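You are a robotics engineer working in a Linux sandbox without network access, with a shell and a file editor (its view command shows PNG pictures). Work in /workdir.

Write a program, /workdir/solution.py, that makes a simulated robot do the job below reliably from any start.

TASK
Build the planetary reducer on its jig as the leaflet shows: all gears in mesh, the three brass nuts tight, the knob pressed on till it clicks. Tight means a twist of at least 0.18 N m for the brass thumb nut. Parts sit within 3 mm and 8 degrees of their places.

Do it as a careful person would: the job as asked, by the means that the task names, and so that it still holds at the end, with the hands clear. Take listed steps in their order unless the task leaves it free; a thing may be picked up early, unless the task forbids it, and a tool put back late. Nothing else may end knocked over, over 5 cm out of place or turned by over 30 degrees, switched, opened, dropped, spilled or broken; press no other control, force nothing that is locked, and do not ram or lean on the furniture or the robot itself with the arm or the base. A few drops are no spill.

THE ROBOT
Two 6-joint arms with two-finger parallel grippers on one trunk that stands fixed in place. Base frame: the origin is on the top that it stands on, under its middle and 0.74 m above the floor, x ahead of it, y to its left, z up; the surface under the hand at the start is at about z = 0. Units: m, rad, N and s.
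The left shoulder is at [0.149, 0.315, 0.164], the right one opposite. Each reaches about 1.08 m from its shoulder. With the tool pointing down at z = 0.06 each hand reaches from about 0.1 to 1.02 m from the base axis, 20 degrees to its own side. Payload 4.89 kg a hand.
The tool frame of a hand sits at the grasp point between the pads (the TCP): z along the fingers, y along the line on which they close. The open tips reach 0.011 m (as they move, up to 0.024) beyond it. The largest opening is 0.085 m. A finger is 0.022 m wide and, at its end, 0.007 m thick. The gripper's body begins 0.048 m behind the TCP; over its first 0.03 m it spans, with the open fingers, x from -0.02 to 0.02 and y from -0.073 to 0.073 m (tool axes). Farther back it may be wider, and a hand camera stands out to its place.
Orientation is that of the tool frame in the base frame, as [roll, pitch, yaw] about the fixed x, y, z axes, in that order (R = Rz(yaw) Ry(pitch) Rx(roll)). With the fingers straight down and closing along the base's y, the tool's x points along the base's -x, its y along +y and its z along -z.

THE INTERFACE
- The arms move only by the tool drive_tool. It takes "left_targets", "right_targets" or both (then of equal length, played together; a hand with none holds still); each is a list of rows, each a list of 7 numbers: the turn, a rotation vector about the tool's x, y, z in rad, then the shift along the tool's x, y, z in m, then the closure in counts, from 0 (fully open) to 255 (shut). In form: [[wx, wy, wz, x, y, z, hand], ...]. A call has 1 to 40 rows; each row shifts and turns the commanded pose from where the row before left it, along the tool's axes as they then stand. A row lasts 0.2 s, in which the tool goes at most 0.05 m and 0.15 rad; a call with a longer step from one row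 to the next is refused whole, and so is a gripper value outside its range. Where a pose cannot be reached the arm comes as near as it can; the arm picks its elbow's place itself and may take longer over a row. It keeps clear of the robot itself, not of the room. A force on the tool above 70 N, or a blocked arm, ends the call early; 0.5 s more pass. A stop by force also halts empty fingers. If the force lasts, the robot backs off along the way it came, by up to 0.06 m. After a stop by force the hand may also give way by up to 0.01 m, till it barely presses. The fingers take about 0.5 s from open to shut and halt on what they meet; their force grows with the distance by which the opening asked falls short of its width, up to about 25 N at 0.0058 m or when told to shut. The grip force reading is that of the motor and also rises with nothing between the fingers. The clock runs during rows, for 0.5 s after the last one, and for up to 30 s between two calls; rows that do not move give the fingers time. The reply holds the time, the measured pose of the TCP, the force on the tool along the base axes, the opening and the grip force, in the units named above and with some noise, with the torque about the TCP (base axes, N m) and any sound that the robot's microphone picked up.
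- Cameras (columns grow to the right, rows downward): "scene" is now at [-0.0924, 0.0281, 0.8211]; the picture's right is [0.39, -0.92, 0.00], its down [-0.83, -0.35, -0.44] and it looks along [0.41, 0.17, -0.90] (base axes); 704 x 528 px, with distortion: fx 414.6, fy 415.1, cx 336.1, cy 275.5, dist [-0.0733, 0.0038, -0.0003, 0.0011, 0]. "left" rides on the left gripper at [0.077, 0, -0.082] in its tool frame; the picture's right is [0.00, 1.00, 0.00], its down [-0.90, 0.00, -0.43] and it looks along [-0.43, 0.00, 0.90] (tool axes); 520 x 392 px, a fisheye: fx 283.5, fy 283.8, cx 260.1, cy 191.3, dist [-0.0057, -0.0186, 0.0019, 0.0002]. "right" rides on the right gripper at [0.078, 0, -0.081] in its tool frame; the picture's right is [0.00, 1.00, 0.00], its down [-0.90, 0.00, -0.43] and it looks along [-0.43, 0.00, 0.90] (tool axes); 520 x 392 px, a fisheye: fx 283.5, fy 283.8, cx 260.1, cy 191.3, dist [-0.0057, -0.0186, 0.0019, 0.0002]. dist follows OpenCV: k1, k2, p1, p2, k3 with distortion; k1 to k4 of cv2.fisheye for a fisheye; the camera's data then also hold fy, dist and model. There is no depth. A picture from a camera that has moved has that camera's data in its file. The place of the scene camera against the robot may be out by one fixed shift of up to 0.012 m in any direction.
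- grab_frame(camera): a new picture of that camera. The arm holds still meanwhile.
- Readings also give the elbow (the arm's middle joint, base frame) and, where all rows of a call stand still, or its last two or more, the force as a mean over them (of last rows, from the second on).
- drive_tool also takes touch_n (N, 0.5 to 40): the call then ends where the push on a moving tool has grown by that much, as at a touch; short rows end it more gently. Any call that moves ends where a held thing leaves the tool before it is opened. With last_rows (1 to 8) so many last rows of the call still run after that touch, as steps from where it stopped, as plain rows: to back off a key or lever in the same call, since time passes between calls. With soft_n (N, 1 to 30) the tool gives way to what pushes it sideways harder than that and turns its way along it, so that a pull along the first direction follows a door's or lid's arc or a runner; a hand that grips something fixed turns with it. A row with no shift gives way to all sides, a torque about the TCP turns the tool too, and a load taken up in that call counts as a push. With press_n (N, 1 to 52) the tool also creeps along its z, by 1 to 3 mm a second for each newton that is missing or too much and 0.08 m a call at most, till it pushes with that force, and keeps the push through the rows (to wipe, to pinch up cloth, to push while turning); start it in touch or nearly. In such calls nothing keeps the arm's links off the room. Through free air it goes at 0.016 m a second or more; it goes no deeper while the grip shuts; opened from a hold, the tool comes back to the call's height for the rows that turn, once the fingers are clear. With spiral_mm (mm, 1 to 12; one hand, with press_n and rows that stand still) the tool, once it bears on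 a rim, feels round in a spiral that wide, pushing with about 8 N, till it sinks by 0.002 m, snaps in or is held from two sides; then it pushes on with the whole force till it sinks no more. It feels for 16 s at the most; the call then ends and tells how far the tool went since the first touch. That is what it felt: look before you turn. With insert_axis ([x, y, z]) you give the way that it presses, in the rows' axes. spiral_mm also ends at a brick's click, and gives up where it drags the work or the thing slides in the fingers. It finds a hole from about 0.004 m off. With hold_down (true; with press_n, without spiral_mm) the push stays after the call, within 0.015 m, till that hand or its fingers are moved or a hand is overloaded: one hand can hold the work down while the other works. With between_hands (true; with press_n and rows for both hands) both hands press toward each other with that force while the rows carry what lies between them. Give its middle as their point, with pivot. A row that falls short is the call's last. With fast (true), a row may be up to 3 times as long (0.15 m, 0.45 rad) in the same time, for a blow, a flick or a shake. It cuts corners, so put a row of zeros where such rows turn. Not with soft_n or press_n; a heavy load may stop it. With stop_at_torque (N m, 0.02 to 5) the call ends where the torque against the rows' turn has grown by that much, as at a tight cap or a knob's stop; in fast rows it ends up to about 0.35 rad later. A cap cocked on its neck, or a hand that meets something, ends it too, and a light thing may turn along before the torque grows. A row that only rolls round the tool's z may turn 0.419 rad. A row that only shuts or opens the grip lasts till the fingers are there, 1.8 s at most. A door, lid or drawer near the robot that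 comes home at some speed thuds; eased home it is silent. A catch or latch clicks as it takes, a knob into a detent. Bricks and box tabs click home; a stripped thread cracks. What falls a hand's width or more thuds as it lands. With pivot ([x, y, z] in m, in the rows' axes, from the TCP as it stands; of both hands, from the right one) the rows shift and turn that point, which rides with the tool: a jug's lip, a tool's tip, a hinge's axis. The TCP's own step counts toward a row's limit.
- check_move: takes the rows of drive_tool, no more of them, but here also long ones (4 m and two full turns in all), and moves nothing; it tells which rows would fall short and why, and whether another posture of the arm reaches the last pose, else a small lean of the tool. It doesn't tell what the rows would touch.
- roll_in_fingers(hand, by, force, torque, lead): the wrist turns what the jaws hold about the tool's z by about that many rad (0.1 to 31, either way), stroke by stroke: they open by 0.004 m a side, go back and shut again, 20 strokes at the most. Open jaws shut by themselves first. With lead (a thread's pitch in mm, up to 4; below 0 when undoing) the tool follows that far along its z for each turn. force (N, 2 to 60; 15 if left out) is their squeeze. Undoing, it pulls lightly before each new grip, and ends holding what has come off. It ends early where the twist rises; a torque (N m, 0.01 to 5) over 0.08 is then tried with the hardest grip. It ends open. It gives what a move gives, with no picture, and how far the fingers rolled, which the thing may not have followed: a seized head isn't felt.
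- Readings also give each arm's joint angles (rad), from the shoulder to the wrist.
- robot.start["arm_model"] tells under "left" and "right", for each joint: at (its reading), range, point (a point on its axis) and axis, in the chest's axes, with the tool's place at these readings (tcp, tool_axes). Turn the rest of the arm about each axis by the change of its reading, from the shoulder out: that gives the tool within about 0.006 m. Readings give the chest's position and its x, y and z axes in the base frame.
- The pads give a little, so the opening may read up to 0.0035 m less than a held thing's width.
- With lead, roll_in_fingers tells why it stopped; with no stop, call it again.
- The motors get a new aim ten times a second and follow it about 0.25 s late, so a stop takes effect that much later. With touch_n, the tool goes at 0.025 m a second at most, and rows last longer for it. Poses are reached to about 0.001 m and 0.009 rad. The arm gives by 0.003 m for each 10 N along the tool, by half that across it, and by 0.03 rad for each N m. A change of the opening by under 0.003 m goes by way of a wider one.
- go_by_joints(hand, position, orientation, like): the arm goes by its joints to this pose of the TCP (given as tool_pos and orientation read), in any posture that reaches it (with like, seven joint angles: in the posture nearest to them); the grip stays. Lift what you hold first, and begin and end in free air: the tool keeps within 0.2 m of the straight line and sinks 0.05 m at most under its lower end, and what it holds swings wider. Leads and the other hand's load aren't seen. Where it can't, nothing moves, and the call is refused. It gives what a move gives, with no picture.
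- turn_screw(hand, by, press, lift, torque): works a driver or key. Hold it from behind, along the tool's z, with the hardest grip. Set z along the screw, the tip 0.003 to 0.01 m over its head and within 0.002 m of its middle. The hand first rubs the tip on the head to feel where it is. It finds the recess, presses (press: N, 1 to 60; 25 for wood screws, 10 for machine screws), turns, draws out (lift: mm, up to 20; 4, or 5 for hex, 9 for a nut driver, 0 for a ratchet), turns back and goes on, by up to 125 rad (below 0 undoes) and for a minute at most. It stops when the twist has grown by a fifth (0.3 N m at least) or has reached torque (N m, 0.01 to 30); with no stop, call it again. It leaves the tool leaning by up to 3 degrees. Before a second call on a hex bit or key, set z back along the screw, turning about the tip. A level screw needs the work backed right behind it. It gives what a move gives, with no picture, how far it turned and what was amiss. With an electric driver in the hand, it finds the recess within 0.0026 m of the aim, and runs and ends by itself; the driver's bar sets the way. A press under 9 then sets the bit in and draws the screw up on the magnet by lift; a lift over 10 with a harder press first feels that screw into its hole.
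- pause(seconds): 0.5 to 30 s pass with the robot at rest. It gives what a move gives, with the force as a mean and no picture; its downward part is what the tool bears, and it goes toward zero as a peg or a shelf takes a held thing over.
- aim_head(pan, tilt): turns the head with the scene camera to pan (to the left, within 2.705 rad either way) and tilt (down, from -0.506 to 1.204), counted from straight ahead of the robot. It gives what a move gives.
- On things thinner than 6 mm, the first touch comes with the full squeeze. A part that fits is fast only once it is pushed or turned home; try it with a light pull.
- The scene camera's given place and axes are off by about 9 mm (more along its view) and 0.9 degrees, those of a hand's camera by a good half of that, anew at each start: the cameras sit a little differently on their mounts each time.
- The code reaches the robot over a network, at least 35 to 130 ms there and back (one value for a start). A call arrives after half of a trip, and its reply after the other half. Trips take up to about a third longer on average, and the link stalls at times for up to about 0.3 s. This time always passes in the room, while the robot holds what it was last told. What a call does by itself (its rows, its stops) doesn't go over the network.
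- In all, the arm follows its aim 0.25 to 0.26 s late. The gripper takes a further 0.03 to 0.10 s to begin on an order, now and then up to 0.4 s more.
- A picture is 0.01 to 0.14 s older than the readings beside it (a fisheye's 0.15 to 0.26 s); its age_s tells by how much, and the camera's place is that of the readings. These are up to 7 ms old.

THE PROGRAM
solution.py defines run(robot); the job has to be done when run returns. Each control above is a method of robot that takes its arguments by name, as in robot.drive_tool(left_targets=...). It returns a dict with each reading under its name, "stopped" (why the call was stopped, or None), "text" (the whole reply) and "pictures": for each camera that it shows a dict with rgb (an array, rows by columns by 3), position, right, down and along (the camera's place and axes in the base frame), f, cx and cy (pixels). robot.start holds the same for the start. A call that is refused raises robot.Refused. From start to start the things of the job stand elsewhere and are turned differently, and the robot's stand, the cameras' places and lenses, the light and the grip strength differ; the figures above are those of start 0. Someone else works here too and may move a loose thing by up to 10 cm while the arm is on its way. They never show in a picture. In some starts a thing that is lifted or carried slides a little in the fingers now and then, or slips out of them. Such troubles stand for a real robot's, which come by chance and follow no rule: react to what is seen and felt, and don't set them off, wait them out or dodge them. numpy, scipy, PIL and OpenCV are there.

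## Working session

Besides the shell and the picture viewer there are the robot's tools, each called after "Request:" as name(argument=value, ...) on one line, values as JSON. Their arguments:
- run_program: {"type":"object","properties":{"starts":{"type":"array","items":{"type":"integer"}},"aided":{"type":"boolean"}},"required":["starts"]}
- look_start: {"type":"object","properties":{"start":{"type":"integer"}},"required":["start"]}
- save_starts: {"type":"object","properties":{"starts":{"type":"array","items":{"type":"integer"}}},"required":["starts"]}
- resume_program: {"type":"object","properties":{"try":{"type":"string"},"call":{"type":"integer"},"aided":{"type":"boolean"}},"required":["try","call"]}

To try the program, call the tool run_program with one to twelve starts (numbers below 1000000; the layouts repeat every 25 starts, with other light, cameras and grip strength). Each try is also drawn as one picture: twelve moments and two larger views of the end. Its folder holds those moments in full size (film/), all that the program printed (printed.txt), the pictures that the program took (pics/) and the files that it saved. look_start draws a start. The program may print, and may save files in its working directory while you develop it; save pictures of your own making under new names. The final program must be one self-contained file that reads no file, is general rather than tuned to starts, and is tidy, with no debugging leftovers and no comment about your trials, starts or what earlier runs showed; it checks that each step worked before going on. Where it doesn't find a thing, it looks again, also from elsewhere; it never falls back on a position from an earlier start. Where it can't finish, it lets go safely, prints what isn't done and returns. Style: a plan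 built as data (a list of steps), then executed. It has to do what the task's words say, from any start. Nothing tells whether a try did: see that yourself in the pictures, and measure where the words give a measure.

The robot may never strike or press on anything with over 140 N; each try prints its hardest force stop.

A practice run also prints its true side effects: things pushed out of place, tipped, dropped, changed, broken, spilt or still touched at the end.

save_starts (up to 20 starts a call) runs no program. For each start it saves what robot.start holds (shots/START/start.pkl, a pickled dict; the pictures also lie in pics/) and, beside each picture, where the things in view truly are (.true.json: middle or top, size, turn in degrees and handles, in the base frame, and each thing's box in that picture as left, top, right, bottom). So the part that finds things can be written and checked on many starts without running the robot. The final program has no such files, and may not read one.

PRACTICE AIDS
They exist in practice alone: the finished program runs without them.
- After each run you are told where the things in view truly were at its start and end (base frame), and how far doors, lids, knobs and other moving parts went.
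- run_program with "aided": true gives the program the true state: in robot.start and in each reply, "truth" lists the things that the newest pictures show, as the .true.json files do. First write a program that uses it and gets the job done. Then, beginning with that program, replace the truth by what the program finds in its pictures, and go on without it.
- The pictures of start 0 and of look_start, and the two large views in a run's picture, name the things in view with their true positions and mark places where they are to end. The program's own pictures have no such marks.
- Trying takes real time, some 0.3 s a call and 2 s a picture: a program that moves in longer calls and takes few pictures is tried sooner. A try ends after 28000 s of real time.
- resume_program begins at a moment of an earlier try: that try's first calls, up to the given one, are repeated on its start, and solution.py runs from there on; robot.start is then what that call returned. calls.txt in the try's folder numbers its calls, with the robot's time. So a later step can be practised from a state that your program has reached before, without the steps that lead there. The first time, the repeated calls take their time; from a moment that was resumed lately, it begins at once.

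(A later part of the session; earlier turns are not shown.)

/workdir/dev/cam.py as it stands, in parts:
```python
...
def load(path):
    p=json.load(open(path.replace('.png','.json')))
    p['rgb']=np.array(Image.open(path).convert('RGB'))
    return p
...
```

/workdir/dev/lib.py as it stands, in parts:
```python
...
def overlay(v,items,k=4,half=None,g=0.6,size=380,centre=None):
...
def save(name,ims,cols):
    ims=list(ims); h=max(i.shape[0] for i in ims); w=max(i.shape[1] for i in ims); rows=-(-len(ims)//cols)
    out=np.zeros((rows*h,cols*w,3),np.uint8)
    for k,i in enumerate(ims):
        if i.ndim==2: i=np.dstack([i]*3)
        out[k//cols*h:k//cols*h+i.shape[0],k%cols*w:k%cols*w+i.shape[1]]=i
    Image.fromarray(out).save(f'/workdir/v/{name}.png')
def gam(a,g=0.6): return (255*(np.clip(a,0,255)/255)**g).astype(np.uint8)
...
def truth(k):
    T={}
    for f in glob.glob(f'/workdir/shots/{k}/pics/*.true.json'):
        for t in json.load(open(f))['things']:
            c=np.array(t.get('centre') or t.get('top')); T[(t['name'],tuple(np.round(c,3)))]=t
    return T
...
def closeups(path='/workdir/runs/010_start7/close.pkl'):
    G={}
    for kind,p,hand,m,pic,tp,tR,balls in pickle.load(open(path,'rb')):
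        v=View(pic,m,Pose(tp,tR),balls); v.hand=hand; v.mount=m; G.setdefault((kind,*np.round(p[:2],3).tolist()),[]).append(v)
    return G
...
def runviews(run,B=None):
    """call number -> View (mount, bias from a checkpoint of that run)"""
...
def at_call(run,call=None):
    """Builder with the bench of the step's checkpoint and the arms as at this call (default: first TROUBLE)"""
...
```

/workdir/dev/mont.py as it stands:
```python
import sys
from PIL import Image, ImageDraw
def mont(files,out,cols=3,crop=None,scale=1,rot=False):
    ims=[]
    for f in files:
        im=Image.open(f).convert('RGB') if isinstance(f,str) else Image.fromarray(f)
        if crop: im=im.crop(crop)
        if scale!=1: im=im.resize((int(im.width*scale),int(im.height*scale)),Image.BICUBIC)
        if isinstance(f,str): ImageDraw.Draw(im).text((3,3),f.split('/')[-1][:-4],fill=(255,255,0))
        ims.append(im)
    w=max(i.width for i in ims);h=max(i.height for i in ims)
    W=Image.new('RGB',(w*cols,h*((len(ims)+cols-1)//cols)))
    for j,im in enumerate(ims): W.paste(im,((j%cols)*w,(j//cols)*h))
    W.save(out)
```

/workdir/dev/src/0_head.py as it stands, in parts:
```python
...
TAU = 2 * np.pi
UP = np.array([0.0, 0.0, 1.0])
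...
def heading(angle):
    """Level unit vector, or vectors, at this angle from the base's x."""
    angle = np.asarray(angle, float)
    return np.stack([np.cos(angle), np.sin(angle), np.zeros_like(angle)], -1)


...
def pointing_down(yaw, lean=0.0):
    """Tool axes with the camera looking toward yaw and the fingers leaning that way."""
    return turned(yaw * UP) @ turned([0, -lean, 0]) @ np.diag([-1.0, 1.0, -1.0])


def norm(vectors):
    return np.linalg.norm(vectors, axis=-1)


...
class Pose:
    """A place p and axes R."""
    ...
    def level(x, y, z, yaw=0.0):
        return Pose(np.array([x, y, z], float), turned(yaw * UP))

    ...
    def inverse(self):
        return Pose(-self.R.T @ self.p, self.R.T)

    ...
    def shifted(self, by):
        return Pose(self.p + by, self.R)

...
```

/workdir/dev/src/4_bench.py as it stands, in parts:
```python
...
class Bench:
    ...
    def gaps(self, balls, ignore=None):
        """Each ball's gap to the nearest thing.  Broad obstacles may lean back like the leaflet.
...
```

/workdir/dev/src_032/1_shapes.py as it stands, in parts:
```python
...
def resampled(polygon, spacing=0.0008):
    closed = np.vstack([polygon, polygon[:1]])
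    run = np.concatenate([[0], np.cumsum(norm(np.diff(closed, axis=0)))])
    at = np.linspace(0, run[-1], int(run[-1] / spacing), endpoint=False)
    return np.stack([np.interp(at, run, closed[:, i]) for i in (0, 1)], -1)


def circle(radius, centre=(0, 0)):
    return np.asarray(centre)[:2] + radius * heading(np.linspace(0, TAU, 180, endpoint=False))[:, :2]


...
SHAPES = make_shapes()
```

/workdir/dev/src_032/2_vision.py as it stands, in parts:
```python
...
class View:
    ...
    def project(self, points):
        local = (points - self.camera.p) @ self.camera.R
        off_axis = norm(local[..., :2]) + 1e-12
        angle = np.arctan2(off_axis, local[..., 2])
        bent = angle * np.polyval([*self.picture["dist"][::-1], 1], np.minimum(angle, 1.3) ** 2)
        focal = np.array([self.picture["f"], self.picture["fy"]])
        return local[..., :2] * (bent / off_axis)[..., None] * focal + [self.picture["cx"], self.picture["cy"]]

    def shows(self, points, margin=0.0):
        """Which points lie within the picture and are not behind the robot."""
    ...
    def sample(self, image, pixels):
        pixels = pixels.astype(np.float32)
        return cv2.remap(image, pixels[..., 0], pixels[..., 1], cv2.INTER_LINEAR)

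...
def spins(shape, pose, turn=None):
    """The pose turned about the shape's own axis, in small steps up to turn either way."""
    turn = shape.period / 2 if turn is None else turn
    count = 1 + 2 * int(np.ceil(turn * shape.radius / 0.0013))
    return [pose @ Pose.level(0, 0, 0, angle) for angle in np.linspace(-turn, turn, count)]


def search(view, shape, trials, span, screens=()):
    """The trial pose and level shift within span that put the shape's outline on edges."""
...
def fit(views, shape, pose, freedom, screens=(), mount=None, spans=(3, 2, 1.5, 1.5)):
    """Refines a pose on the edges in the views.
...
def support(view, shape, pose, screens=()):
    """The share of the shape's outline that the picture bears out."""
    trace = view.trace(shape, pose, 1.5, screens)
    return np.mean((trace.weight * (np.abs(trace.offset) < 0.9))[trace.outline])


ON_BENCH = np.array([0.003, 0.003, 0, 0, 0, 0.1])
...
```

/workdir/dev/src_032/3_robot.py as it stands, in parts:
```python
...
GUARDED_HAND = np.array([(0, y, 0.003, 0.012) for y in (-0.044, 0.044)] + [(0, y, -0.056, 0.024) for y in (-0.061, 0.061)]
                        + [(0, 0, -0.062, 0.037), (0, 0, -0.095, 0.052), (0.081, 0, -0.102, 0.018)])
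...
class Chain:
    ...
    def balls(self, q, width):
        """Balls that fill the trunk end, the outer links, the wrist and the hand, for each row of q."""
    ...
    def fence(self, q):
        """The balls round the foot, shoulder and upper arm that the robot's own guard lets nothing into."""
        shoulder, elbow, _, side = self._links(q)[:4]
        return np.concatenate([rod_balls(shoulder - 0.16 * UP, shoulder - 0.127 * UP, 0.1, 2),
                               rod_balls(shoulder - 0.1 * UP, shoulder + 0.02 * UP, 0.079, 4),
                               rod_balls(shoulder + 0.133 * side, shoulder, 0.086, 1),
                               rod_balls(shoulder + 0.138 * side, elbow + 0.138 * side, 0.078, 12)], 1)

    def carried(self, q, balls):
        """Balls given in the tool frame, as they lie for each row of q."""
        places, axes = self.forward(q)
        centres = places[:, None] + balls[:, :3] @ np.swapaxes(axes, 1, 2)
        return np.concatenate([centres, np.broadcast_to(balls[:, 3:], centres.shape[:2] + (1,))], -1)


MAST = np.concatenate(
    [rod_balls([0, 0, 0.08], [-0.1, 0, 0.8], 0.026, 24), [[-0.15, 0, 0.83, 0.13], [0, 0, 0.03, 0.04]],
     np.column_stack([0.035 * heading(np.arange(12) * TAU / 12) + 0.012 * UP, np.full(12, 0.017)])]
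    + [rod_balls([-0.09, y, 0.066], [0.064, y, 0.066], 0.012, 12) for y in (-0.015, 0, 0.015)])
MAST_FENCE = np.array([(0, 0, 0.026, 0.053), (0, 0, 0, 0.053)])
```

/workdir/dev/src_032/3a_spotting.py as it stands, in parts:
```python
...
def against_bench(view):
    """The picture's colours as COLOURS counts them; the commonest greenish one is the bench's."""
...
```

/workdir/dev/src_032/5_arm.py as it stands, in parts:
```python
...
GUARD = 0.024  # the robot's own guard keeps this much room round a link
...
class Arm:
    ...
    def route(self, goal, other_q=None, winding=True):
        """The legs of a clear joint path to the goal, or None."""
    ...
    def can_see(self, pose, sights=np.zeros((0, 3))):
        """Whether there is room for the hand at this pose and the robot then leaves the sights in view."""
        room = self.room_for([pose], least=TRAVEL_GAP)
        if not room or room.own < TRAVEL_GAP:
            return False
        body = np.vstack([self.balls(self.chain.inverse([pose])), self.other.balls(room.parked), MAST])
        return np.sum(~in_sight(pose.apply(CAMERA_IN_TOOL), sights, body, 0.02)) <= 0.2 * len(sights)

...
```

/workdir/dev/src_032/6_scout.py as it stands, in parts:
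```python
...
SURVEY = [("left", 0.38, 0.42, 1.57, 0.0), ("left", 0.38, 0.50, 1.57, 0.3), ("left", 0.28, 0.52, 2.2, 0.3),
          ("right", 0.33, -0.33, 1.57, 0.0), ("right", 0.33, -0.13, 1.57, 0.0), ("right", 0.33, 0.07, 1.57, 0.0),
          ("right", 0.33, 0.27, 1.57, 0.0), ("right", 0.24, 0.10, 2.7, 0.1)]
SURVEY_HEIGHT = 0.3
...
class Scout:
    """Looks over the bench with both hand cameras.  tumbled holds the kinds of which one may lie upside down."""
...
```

```bash
cd /workdir; cat > dev/e21.py <<'E'
from lib import *
np.set_printoptions(precision=3,suppress=True,linewidth=200)
def parts(arm,q):
    inner, outer, wrist, hand = arm.chain.balls(q, arm.width)
    guarded = arm.chain.carried(q, GUARDED_HAND)
    links = np.concatenate([inner[:, 8:], outer, wrist, guarded], 1)[0]
    f=np.vstack([arm.other.chain.fence(arm.other.q)[0], MAST_FENCE, arm.other.balls()[17:]+[0,0,0,GUARD]])
    g=norm(links[:,None,:3]-f[None,:,:3])-links[:,None,3]-f[None,:,3]
    idx=np.dstack(np.unravel_index(np.argsort(g.ravel())[:3],g.shape))[0]
    return [(int(i)-len(links),int(j),round(g[i,j]*1000)) for i,j in idx], links[idx[0,0]], f[idx[0,1]]
for run,calls in (('035_start13',(579,587,594,602,618,641)),('035_start14',(276,285,294)),('035_start19',(847,))):
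  for call in calls:
    B,_=at_call(run,call); a=B.right; print(run,call,B.left.chain.base,B.left.q,a.at.p,np.degrees(a.at.yaw).round(),np.degrees(a.at.tilt).round())
    for dz in (0,0.015,0.03,0.045):
        q=a.chain.inverse([a.at.shifted(-dz*UP)],0); print('   ',dz,(a.gaps(q)[0,0]*1000).round(),*parts(a,q))
E
dev/py e21.py; grep -n -B12 "check 278\|check 287\|check 296" runs/035_start14/log.txt | grep "relay\|hold merit\|{right\|{left" | cut -c1-120
```

```text
035_start13 579 [0.06 0.42 0.  ] [[-2.244 -0.206  0.755  0.543  1.562 -0.036]] [0.123 0.299 0.073] -90.0 180.0
    0 6.0 [(-2, 5, 6), (-2, 4, 8), (-6, 1, 15)] [0.123 0.299 0.168 0.052] [0.06  0.42  0.184 0.079]
    0.015 6.0 [(-2, 4, 6), (-2, 5, 9), (-6, 1, 12)] [0.123 0.299 0.153 0.052] [0.06  0.42  0.144 0.079]
    0.03 6.0 [(-2, 4, 6), (-2, 3, 10), (-6, 1, 10)] [0.123 0.299 0.138 0.052] [0.06  0.42  0.144 0.079]
    0.045 6.0 [(-4, 1, 6), (-2, 3, 7), (-2, 4, 7)] [0.062 0.299 0.085 0.024] [0.06  0.42  0.037 0.1  ]
035_start13 587 [0.06 0.42 0.  ] [[-2.244 -0.206  0.755  0.543  1.562 -0.036]] [0.124 0.299 0.073] -75.0 180.0
    0 7.0 [(-2, 5, 7), (-2, 4, 8), (-2, 3, 20)] [0.124 0.299 0.168 0.052] [0.06  0.42  0.184 0.079]
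    0.015 7.0 [(-2, 4, 7), (-2, 5, 10), (-2, 3, 15)] [0.124 0.299 0.153 0.052] [0.06  0.42  0.144 0.079]
    0.03 6.0 [(-2, 4, 6), (-2, 3, 10), (-2, 5, 14)] [0.124 0.299 0.138 0.052] [0.06  0.42  0.144 0.079]
    0.045 7.0 [(-2, 3, 7), (-2, 4, 8), (-2, 1, 10)] [0.124 0.299 0.123 0.052] [0.06  0.42  0.104 0.079]
035_start13 594 [0.06 0.42 0.  ] [[-2.244 -0.206  0.755  0.543  1.562 -0.036]] [0.123 0.299 0.072] -58.0 180.0
    0 6.0 [(-2, 5, 6), (-2, 4, 7), (-2, 3, 19)] [0.123 0.299 0.167 0.052] [0.06  0.42  0.184 0.079]
    0.015 5.0 [(-2, 4, 5), (-2, 5, 9), (-2, 3, 13)] [0.123 0.299 0.152 0.052] [0.06  0.42  0.144 0.079]
    0.03 5.0 [(-2, 4, 5), (-2, 3, 9), (-2, 5, 13)] [0.123 0.299 0.137 0.052] [0.06  0.42  0.144 0.079]
    0.045 6.0 [(-2, 3, 6), (-2, 4, 7), (-2, 1, 8)] [0.123 0.299 0.122 0.052] [0.06  0.42  0.104 0.079]
035_start13 602 [0.06 0.42 0.  ] [[-2.244 -0.206  0.755  0.543  1.562 -0.036]] [0.124 0.3   0.073] -73.0 180.0
    0 6.0 [(-2, 5, 6), (-2, 4, 7), (-2, 3, 19)] [0.124 0.3   0.168 0.052] [0.06  0.42  0.184 0.079]
    0.015 5.0 [(-2, 4, 5), (-2, 5, 9), (-2, 3, 14)] [0.124 0.3   0.153 0.052] [0.06  0.42  0.144 0.079]
    0.03 5.0 [(-2, 4, 5), (-2, 3, 9), (-2, 5, 13)] [0.124 0.3   0.138 0.052] [0.06  0.42  0.144 0.079]
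    0.045 6.0 [(-2, 3, 6), (-2, 4, 7), (-3, 1, 9)] [0.124 0.3   0.123 0.052] [0.06  0.42  0.104 0.079]
035_start13 618 [0.06 0.42 0.  ] [[-2.244 -0.206  0.755  0.543  1.562 -0.036]] [0.123 0.3   0.073] -88.0 180.0
    0 5.0 [(-2, 5, 5), (-2, 4, 6), (-6, 1, 15)] [0.123 0.3   0.168 0.052] [0.06  0.42  0.184 0.079]
    0.015 5.0 [(-2, 4, 5), (-2, 5, 8), (-6, 1, 12)] [0.123 0.3   0.153 0.052] [0.06  0.42  0.144 0.079]
    0.03 5.0 [(-2, 4, 5), (-2, 3, 9), (-6, 1, 11)] [0.123 0.3   0.138 0.052] [0.06  0.42  0.144 0.079]
    0.045 6.0 [(-2, 3, 6), (-2, 4, 6), (-4, 1, 6)] [0.123 0.3   0.123 0.052] [0.06  0.42  0.104 0.079]
035_start13 641 [0.06 0.42 0.  ] [[-2.244 -0.206  0.755  0.543  1.562 -0.036]] [0.123 0.298 0.072] -59.0 180.0
    0 7.0 [(-2, 5, 7), (-2, 4, 8), (-2, 3, 20)] [0.123 0.298 0.167 0.052] [0.06  0.42  0.184 0.079]
    0.015 6.0 [(-2, 4, 6), (-2, 5, 10), (-2, 3, 14)] [0.123 0.298 0.152 0.052] [0.06  0.42  0.144 0.079]
    0.03 6.0 [(-2, 4, 6), (-2, 3, 10), (-2, 5, 14)] [0.123 0.298 0.137 0.052] [0.06  0.42  0.144 0.079]
    0.045 7.0 [(-2, 3, 7), (-2, 4, 8), (-2, 1, 9)] [0.123 0.298 0.122 0.052] [0.06  0.42  0.104 0.079]
035_start14 276 [0.06 0.42 0.  ] [[ 0.188 -0.203  0.755  0.553  1.567 -0.018]] [0.169 0.35  0.071] -26.0 165.0
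    0 16.0 [(-4, 6, 16), (-7, 1, 23), (-2, 4, 23)] [0.155 0.289 0.125 0.024] [0.035 0.289 0.164 0.086]
    0.015 20.0 [(-7, 1, 20), (-4, 6, 21), (-2, 4, 22)] [0.187 0.39  0.054 0.012] [0.06  0.42  0.037 0.1  ]
    0.03 19.0 [(-7, 1, 19), (-3, 1, 21), (-2, 4, 22)] [0.187 0.39  0.039 0.012] [0.06  0.42  0.037 0.1  ]
    0.045 16.0 [(-3, 1, 16), (-7, 1, 19), (-7, 0, 20)] [0.183 0.343 0.086 0.037] [0.06  0.42  0.037 0.1  ]
035_start14 285 [0.06 0.42 0.  ] [[-2.173 -0.183  0.728  0.545  1.571  0.019]] [0.165 0.344 0.073] -41.0 166.0
    0 18.0 [(-5, 6, 18), (-2, 5, 23), (-2, 4, 24)] [0.216 0.381 0.127 0.024] [0.17  0.495 0.164 0.086]
    0.015 21.0 [(-6, 1, 21), (-2, 4, 22), (-5, 6, 23)] [0.136 0.312 0.055 0.012] [0.06  0.42  0.037 0.1  ]
    0.03 20.0 [(-6, 1, 20), (-3, 1, 22), (-2, 4, 22)] [0.136 0.312 0.04  0.012] [0.06  0.42  0.037 0.1  ]
    0.045 17.0 [(-3, 1, 17), (-6, 1, 21), (-6, 0, 22)] [0.177 0.334 0.088 0.037] [0.06  0.42  0.037 0.1  ]
035_start14 294 [0.06 0.42 0.  ] [[ 0.196 -0.203  0.759  0.556  1.573 -0.013]] [0.168 0.348 0.072] -26.0 165.0
    0 15.0 [(-4, 6, 15), (-7, 1, 23), (-2, 5, 24)] [0.154 0.287 0.126 0.024] [0.034 0.29  0.164 0.086]
    0.015 20.0 [(-7, 1, 20), (-4, 6, 21), (-2, 4, 23)] [0.187 0.388 0.055 0.012] [0.06  0.42  0.037 0.1  ]
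    0.03 19.0 [(-7, 1, 19), (-3, 1, 22), (-2, 4, 23)] [0.187 0.388 0.04  0.012] [0.06  0.42  0.037 0.1  ]
    0.045 17.0 [(-3, 1, 17), (-7, 1, 19), (-7, 0, 20)] [0.182 0.341 0.087 0.037] [0.06  0.42  0.037 0.1  ]
035_start19 847 [0.06 0.42 0.  ] [[ 0.233 -0.192  0.744  0.552  1.583  0.041]] [0.21  0.44  0.068] -14.0 151.0
    0 31.0 [(-6, 1, 31), (-6, 0, 41), (-6, 2, 49)] [0.198 0.398 0.065 0.012] [0.06  0.42  0.037 0.1  ]
    0.015 29.0 [(-6, 1, 29), (-6, 0, 36), (-6, 2, 50)] [0.198 0.398 0.05  0.012] [0.06  0.42  0.037 0.1  ]
    0.03 28.0 [(-6, 1, 28), (-6, 0, 32), (-3, 1, 51)] [0.198 0.398 0.035 0.012] [0.06  0.42  0.037 0.1  ]
    0.045 29.0 [(-6, 0, 29), (-6, 1, 29), (-3, 1, 47)] [0.198 0.398 0.02  0.012] [0.06  0.42  0.004 0.1  ]
380-270 t622.1  {right: 40} p[151.4 322.3 137.5] o[179.6 17.2 -90.1] F[-0.38 0.45 -0.31] T[0.02 -0.01 -0.02] w0.0359 
383-   # hold merit 0.
384-   # relay right 0.01 14.32 0.03
385-272 t629.0  {right: 1} p[151.5 322.3 137.5] o[179.6 17.2 -90.2] F[-0.05 -0.34 0.1] T[0.01 0.01 0.0] w0.0359 
386-273 t636.8  {right: 36} p[315.8 -385.1 670.6] o[179.7 -0.3 156.8] F[-0.5 0.0 -0.8] T[0.04 0.04 -0.01] w0.0359 
387-274 t641.5  {left: 19} p[251.3 245.3 671.9] o[-179.8 0.0 168.2] F[-0.1 0.5 0.6] T[-0.02 -0.01 0.01] w0.0207 
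388-275 t650.1  {right: 40} p[167.9 350.5 71.2] o[-179.8 14.5 -25.8] F[-1.0 -1.0 0.5] T[0.0 -0.03 -0.01] w0.0359 
389-276 t651.1  {right: 2} p[168.2 350.5 71.4] o[-179.8 14.6 -25.9] F[-0.03 -0.05 0.32] T[-0.02 -0.02 0.0] w0.0359 
397-   # hold merit 0.
398-   # relay right 0.01 14.32 0.03
399-281 t659.4  {right: 1} p[185.5 343.3 136.9] o[-180.0 17.3 -22.8] F[0.21 0.14 -0.02] T[0.03 -0.01 0.01] w0.0309 
401-282 t673.7  {right: 37} p[313.9 -384.1 669.2] o[179.8 -0.2 156.9] F[0.1 -0.7 0.0] T[0.0 0.0 -0.01] w0.0309 
402-283 t678.4  {left: 19} p[42.7 681.0 675.1] o[-180.0 0.0 -54.4] F[-0.6 0.2 0.3] T[-0.03 -0.01 0.0] w0.0207 
404-284 t687.3  {right: 40} p[240.5 342.3 173.7] o[-178.9 20.9 -50.2] F[-0.1 -0.3 0.3] T[0.0 -0.02 -0.01] w0.0309 
405-285 t689.7  {right: 9} p[164.7 344.7 73.1] o[-180.0 14.4 -40.9] F[-0.48 0.19 -0.07] T[0.02 0.0 0.01] w0.0309 
413-   # hold merit 0.
414-   # relay right 0.01 14.32 0.03
415-290 t698.6  {right: 1} p[178.3 326.6 140.2] o[-179.9 17.4 -45.0] F[0.28 -0.04 -0.1] T[0.03 0.0 -0.01] w0.0362 
417-291 t711.9  {right: 36} p[315.3 -384.5 666.9] o[179.8 -0.1 157.0] F[-0.4 0.5 -0.5] T[0.0 -0.03 0.03] w0.0362 
418-292 t716.3  {left: 19} p[251.2 244.8 671.2] o[179.9 0.0 168.0] F[-0.2 0.7 -0.5] T[0.0 0.0 0.01] w0.0207 
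419-293 t724.9  {right: 40} p[167.4 348.4 72.3] o[-179.7 14.6 -26.0] F[0.2 0.2 0.4] T[-0.01 -0.02 0.01] w0.0362 
420-294 t725.9  {right: 2} p[167.4 348.4 72.3] o[-179.7 14.6 -26.1] F[0.46 0.04 -0.11] T[0.03 0.01 -0.02] w0.0362 
```

```bash
cd /workdir; cat > dev/e22.py <<'E'
from lib import *
np.set_printoptions(precision=3,suppress=True,linewidth=200)
class R:
    def __init__(s,k): s.start=pickle.load(open(f'/workdir/shots/{k}/start.pkl','rb'))
for k in range(25):
    S=Scout(R(k)); T=truth(k); jig=[c for (n,c) in T if 'jig' in n]
    body=np.vstack([S.left.balls(),S.right.balls()]); ext=(body[:,:2]+body[:,3:]).max(0)
    out=[]
    for m in (0.015,-0.015):
        S.bench.walls=np.maximum(ext+m,S.left.chain.base[:2]+[0.5,0.2])
        name,x,y,yaw,lean=SURVEY[0]; pose=Pose(np.array([x,y,SURVEY_HEIGHT]),pointing_down(yaw,lean)); t=time.time()
        rooms=S.left.rooms([pose],least=-1); plain=rooms and S.left.route(pose,rooms[0].parked,False); legs=rooms and (plain or S.left.route(pose,rooms[0].parked))
        top=max((S.left.balls(q[None])[:,1]+S.left.balls(q[None])[:,3]).max() for q in np.vstack(legs)) if legs else None
        out.append((S.left.can_see(pose),bool(plain),bool(legs),top and round(float(top),3)))
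    print(k,S.left.chain.base[:2],S.left.at.p,'ext',ext,'jig',jig[:1] and jig[0][1],out)
E
dev/py e22.py
```

```text
0 [0.06 0.42] [0.437 0.562 0.372] ext [0.479 0.651] jig [] [(np.True_, True, True, 0.651), (np.True_, True, True, 0.651)]
1 [0.06 0.42] [0.43  0.562 0.34 ] ext [0.473 0.649] jig [] [(np.True_, True, True, 0.649), (np.True_, True, True, 0.649)]
2 [0.06 0.42] [0.535 0.168 0.342] ext [0.578 0.496] jig [] [(np.True_, True, True, 0.552), (np.True_, False, True, 0.552)]
3 [0.06 0.42] [0.163 0.803 0.306] ext [0.516 0.884] jig [] [(np.True_, True, True, 0.884), (np.True_, True, True, 0.884)]
4 [0.06 0.42] [0.445 0.431 0.291] ext [0.517 0.57 ] jig [] [(np.True_, True, True, 0.57), (np.True_, True, True, 0.57)]
5 [0.06 0.42] [0.316 0.788 0.367] ext [0.45  0.869] jig [] [(np.True_, True, True, 0.869), (np.True_, True, True, 0.869)]
6 [0.06 0.42] [0.402 0.48  0.285] ext [0.517 0.59 ] jig [] [(np.True_, True, True, 0.59), (np.True_, True, True, 0.59)]
7 [0.06 0.42] [0.515 0.223 0.365] ext [0.568 0.496] jig [] [(np.True_, True, True, 0.552), (np.True_, True, True, 0.552)]
8 [0.06 0.42] [0.154 0.796 0.306] ext [0.44  0.877] jig [] [(np.True_, True, True, 0.877), (np.True_, True, True, 0.877)]
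9 [0.06 0.42] [0.42  0.457 0.324] ext [0.602 0.581] jig [] [(np.True_, True, True, 0.581), (np.True_, True, True, 0.581)]
10 [0.06 0.42] [0.42 0.49 0.29] ext [0.463 0.601] jig [] [(np.True_, True, True, 0.601), (np.True_, True, True, 0.601)]
11 [0.06 0.42] [0.307 0.753 0.372] ext [0.521 0.834] jig [] [(np.True_, True, True, 0.834), (np.True_, True, True, 0.834)]
12 [0.06 0.42] [0.568 0.448 0.332] ext [0.611 0.596] jig [] [(np.True_, True, True, 0.596), (np.True_, True, True, 0.596)]
13 [0.06 0.42] [0.305 0.778 0.358] ext [0.449 0.859] jig [] [(np.True_, True, True, 0.859), (np.True_, True, True, 0.859)]
14 [0.06 0.42] [0.204 0.798 0.324] ext [0.603 0.879] jig [] [(np.True_, True, True, 0.879), (np.True_, True, True, 0.879)]
15 [0.06 0.42] [0.293 0.768 0.29 ] ext [0.443 0.849] jig [] [(np.True_, True, True, 0.849), (np.True_, True, True, 0.849)]
16 [0.06 0.42] [0.452 0.518 0.288] ext [0.495 0.626] jig [] [(np.True_, True, True, 0.626), (np.True_, True, True, 0.626)]
17 [0.06 0.42] [0.399 0.521 0.375] ext [0.447 0.613] jig [] [(np.True_, True, True, 0.613), (np.True_, True, True, 0.613)]
18 [0.06 0.42] [0.606 0.449 0.3  ] ext [0.649 0.6  ] jig [] [(np.True_, True, True, 0.6), (np.True_, True, True, 0.6)]
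19 [0.06 0.42] [0.412 0.466 0.343] ext [0.455 0.585] jig [] [(np.True_, True, True, 0.585), (np.True_, True, True, 0.585)]
20 [0.06 0.42] [0.208 0.914 0.382] ext [0.518 0.995] jig [] [(np.True_, True, True, 0.995), (np.True_, True, True, 0.995)]
21 [0.06 0.42] [0.401 0.612 0.285] ext [0.52  0.693] jig [] [(np.True_, True, True, 0.693), (np.True_, True, True, 0.693)]
22 [0.06 0.42] [0.287 0.764 0.315] ext [0.451 0.845] jig [] [(np.True_, True, True, 0.845), (np.True_, True, True, 0.845)]
23 [0.06 0.42] [0.538 0.433 0.307] ext [0.58  0.582] jig [] [(np.True_, True, True, 0.582), (np.True_, True, True, 0.582)]
24 [0.06 0.42] [0.458 0.47  0.319] ext [0.516 0.597] jig [] [(np.True_, True, True, 0.597), (np.True_, True, True, 0.597)]
```

```bash
cd /workdir; cp -r dev/src dev/src_035; cat > dev/e23.py <<'E'
from lib import *
np.set_printoptions(precision=3,suppress=True,linewidth=200)
S=SHAPES['output carrier']
for run,P,calls in (('035_start15',(0.271,0.378),(46,102,164,19,23,2,14)),('035_start21',(0.23,0.413),(160,135,34,18,22,6,2))):
    B,V=runviews(run); vs=[V[n] for n in calls[:4]]
    pose=search(vs[0],S,spins(S,Pose.level(*P,0.009)),0.006)
    f=fit(vs,S,pose,np.array([.003,.003,.003,0,0,.1])); print(run,f.pose.p,f.support)
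    for n in calls:
        v=V[n]; c=against_bench(v); ring=f.pose.p*[1,1,0]+0.0325*heading(np.arange(40)*TAU/40)+0.03*UP
        s=v.sample(c,v.project(ring[None]))[0]; disc=v.sample(c,v.project((f.pose.p+0.012*heading(np.arange(40)*TAU/40)+0.027*UP)[None]))[0]
        sup=[fit([v],S,search(v,S,spins(S,Pose.level(*P,z)),0.015),ON_BENCH).support for z in (0,0.0088)]
        print('  ',n,'wood',np.percentile(s,[15,50,85],axis=0).T.ravel(),'disc',np.median(disc,0),np.array(sup))
G=closeups()
for key,vs in G.items():
    if key[0]=='output carrier':
        print([np.round([fit([v],S,search(v,S,spins(S,Pose.level(*key[1:],z)),0.015),ON_BENCH).support for z in (0,0.0088)],2).tolist() for v in vs])
B,V=runviews('035_start16'); ns=[n for n in V if V[n].step==9][-6:-3]; print(ns); pose=Pose.level(0.0721,0.0817,0)
S=SHAPES['planet']; pose=max(spins(S,pose),key=lambda p:sum(support(V[n],S,p) for n in ns))
save('a',[overlay(V[n],[(S,pose)],half=45) for n in ns],3); print([support(V[n],S,pose) for n in ns],[V[n].camera.p for n in ns])
E
dev/py e23.py
```

```text
035_start15 [0.271 0.378 0.01 ] 0.63232213
   46 wood [ 0.178  0.352  0.378 -0.309 -0.218  0.154 -1.08  -0.532 -0.221] disc [ 0.165  0.177 -1.143] [0.366 0.843]
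   102 wood [ 0.182  0.36   0.372 -0.326 -0.268  0.099 -1.391 -0.729 -0.292] disc [ 0.169  0.157 -1.433] [0.474 0.865]
   164 wood [ 0.238  0.337  0.356 -0.35  -0.284 -0.073 -1.903 -1.023 -0.759] disc [ 0.137  0.1   -2.09 ] [0.529 0.899]
   19 wood [ 0.321  0.355  0.375 -0.286 -0.271 -0.195 -0.864 -0.575 -0.487] disc [ 0.152  0.115 -1.76 ] [0.456 0.833]
   23 wood [ 0.306  0.345  0.36  -0.325 -0.27  -0.186 -1.336 -0.73  -0.596] disc [ 0.15   0.098 -1.878] [0.561 0.894]
   2 wood [ 0.343  0.356  0.369 -0.291 -0.246 -0.221 -0.616 -0.441 -0.351] disc [ 0.162  0.137 -1.755] [0.89  0.908]
   14 wood [ 0.305  0.344  0.366 -0.276 -0.253 -0.181 -1.045 -0.552 -0.435] disc [ 0.152  0.115 -1.813] [0.924 0.913]
035_start21 [0.23  0.413 0.009] 0.36870232
   160 wood [ 0.187  0.357  0.381 -0.296 -0.259  0.094 -1.603 -0.412 -0.285] disc [ 0.181  0.093 -1.512] [0.584 0.877]
   135 wood [ 0.228  0.349  0.38  -0.33  -0.244  0.059 -1.14  -0.886 -0.577] disc [ 0.167  0.143 -1.518] [0.512 0.882]
   34 wood [ 0.181  0.353  0.372 -0.336 -0.304  0.046 -1.684 -0.764 -0.572] disc [ 0.172  0.061 -1.815] [0.574 0.919]
   18 wood [-0.182  0.218  0.36  -0.317 -0.061  0.241 -1.246 -0.543 -0.145] disc [ 0.099  0.094 -1.617] [0.495 0.579]
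   22 wood [ 0.184  0.34   0.353 -0.338 -0.303 -0.023 -1.756 -0.915 -0.628] disc [ 0.157  0.062 -1.802] [0.567 0.87 ]
   6 wood [ 0.     0.339  0.363 -0.308 -0.24   0.    -0.982 -0.719  0.   ] disc [ 0.177  0.125 -1.894] [0.864 0.946]
   2 wood [ 0.319  0.349  0.369 -0.274 -0.248 -0.212 -0.775 -0.518 -0.305] disc [ 0.183  0.121 -1.742] [0.908 0.905]
[[0.8399999737739563, 0.38999998569488525], [0.8700000047683716, 0.41999998688697815], [0.8199999928474426, 0.38999998569488525]]
[321, 325, 328]
[np.float32(0.74343884), np.float32(0.8), np.float32(0.37811226)] [array([0.166, 0.04 , 0.159]), array([0.072, 0.179, 0.159]), array([ 0.073, -0.024,  0.159])]
```

View /workdir/v/a.png

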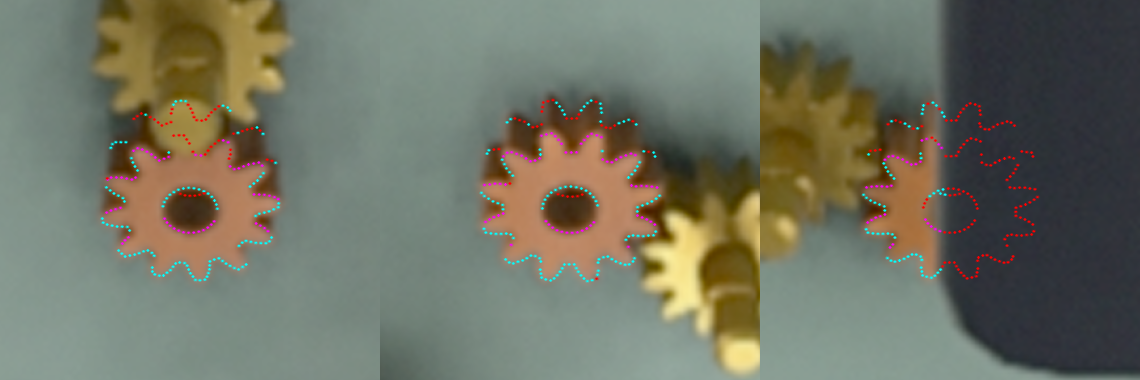

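```bash
cd /workdir; cat > dev/e24.py <<'E'
from lib import *
ims=[]
for run,pick in (('035_start16',None),('035_start15',None)):
    B,V=runviews(run); P=np.array([0.03,0,0.07])
    c=sorted((norm(V[n].camera.p-P),n) for n in V if V[n].shows(np.array([[0.08,0.03,0.09],[0.08,-0.03,0.09]])).all())
    print([(round(d,2),n) for d,n in c[:12]])
    for d,n in [c[0],c[2],c[4]]:
        v=V[n]; im=gam(v.rgb).copy()
        for b in MAST:
            if b[2]<0.3:
                px=v.project(b[None,:3])[0]; cv2.circle(im,tuple(np.round(px).astype(int).tolist()),int(b[3]/norm(b[:3]-v.camera.p)*283),(255,255,0),1)
        ims.append(im)
save('a',ims,3)
E
dev/py e24.py
```

```text
[(np.float64(0.17), 321), (np.float64(0.2), 325), (np.float64(0.2), 332), (np.float64(0.26), 319), (np.float64(0.43), 16), (np.float64(0.44), 12), (np.float64(0.49), 10)]
[(np.float64(0.41), 143), (np.float64(0.41), 138), (np.float64(0.43), 16), (np.float64(0.43), 100), (np.float64(0.43), 12), (np.float64(0.44), 96), (np.float64(0.44), 136), (np.float64(0.48), 10), (np.float64(0.48), 94), (np.float64(0.49), 164), (np.float64(0.49), 125)]
```

View /workdir/v/a.png

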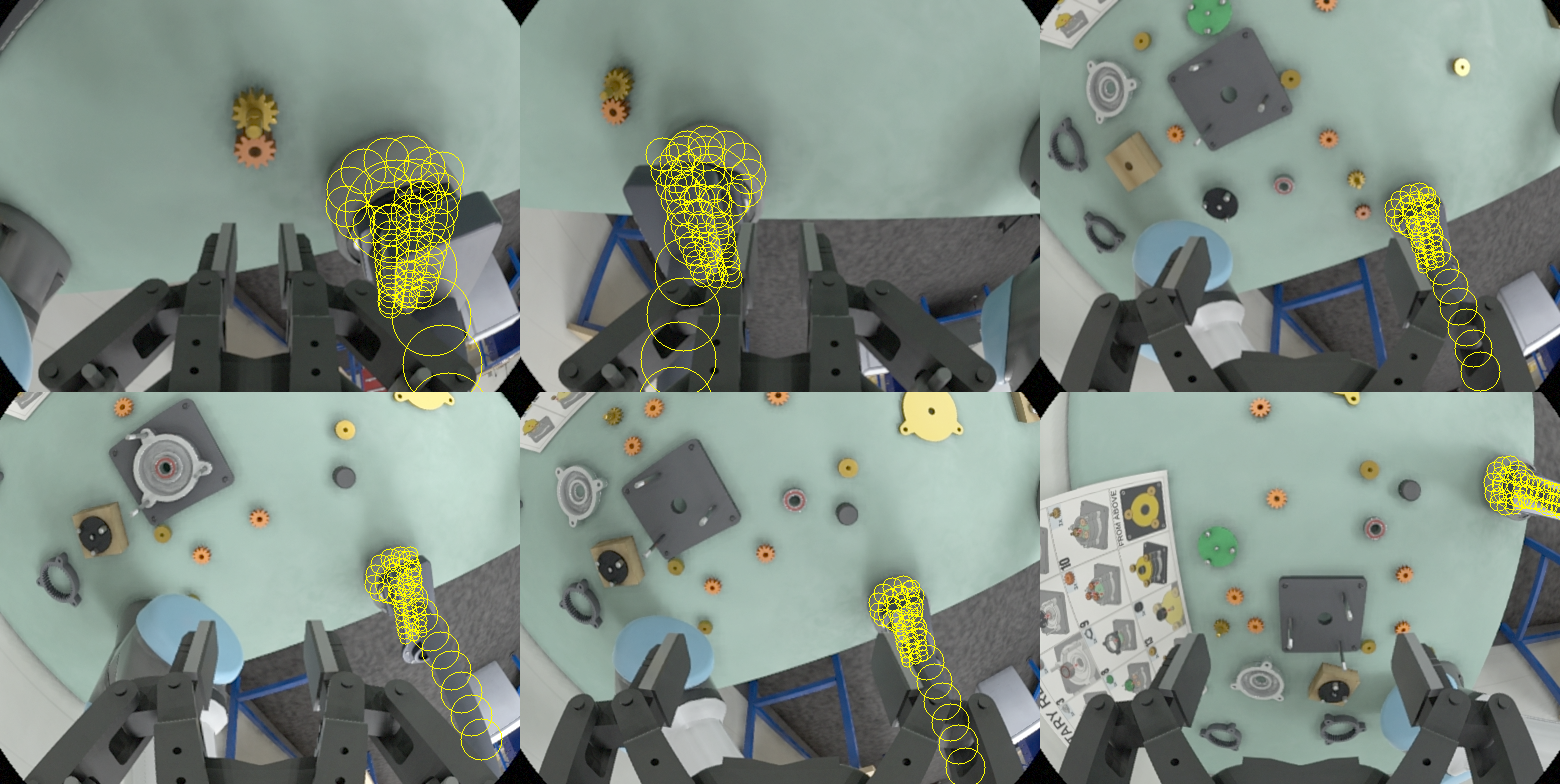

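```bash
cd /workdir; cat > dev/e24.py <<'E'
from lib import *
ims=[]
B,V=runviews('035_start16')
for n in (321,325,332):
    v=V[n]; im=cv2.resize(gam(v.rgb),None,fx=2,fy=2,interpolation=cv2.INTER_CUBIC)
    for z,col in ((0.09,(255,0,0)),(0.10,(255,255,0)),(0.11,(0,255,255))):
        P=np.c_[resampled(np.array([[-0.1,-0.025],[0.073,-0.025],[0.073,0.025],[-0.1,0.025]]),0.003)]; P=np.c_[P,np.full(len(P),z)]
        for px in v.project(P)*2+0.5: cv2.circle(im,tuple(np.round(px).astype(int).tolist()),1,col,-1)
    c=(v.project(np.array([[0.05,0,0.1]]))[0]*2).astype(int); im=np.pad(im,((260,260),(260,260),(0,0)))
    ims.append(im[c[1]+60:c[1]+520,c[0]:c[0]+520])
save('a',ims,3)
E
dev/py e24.py
```

```text
(no output)
```

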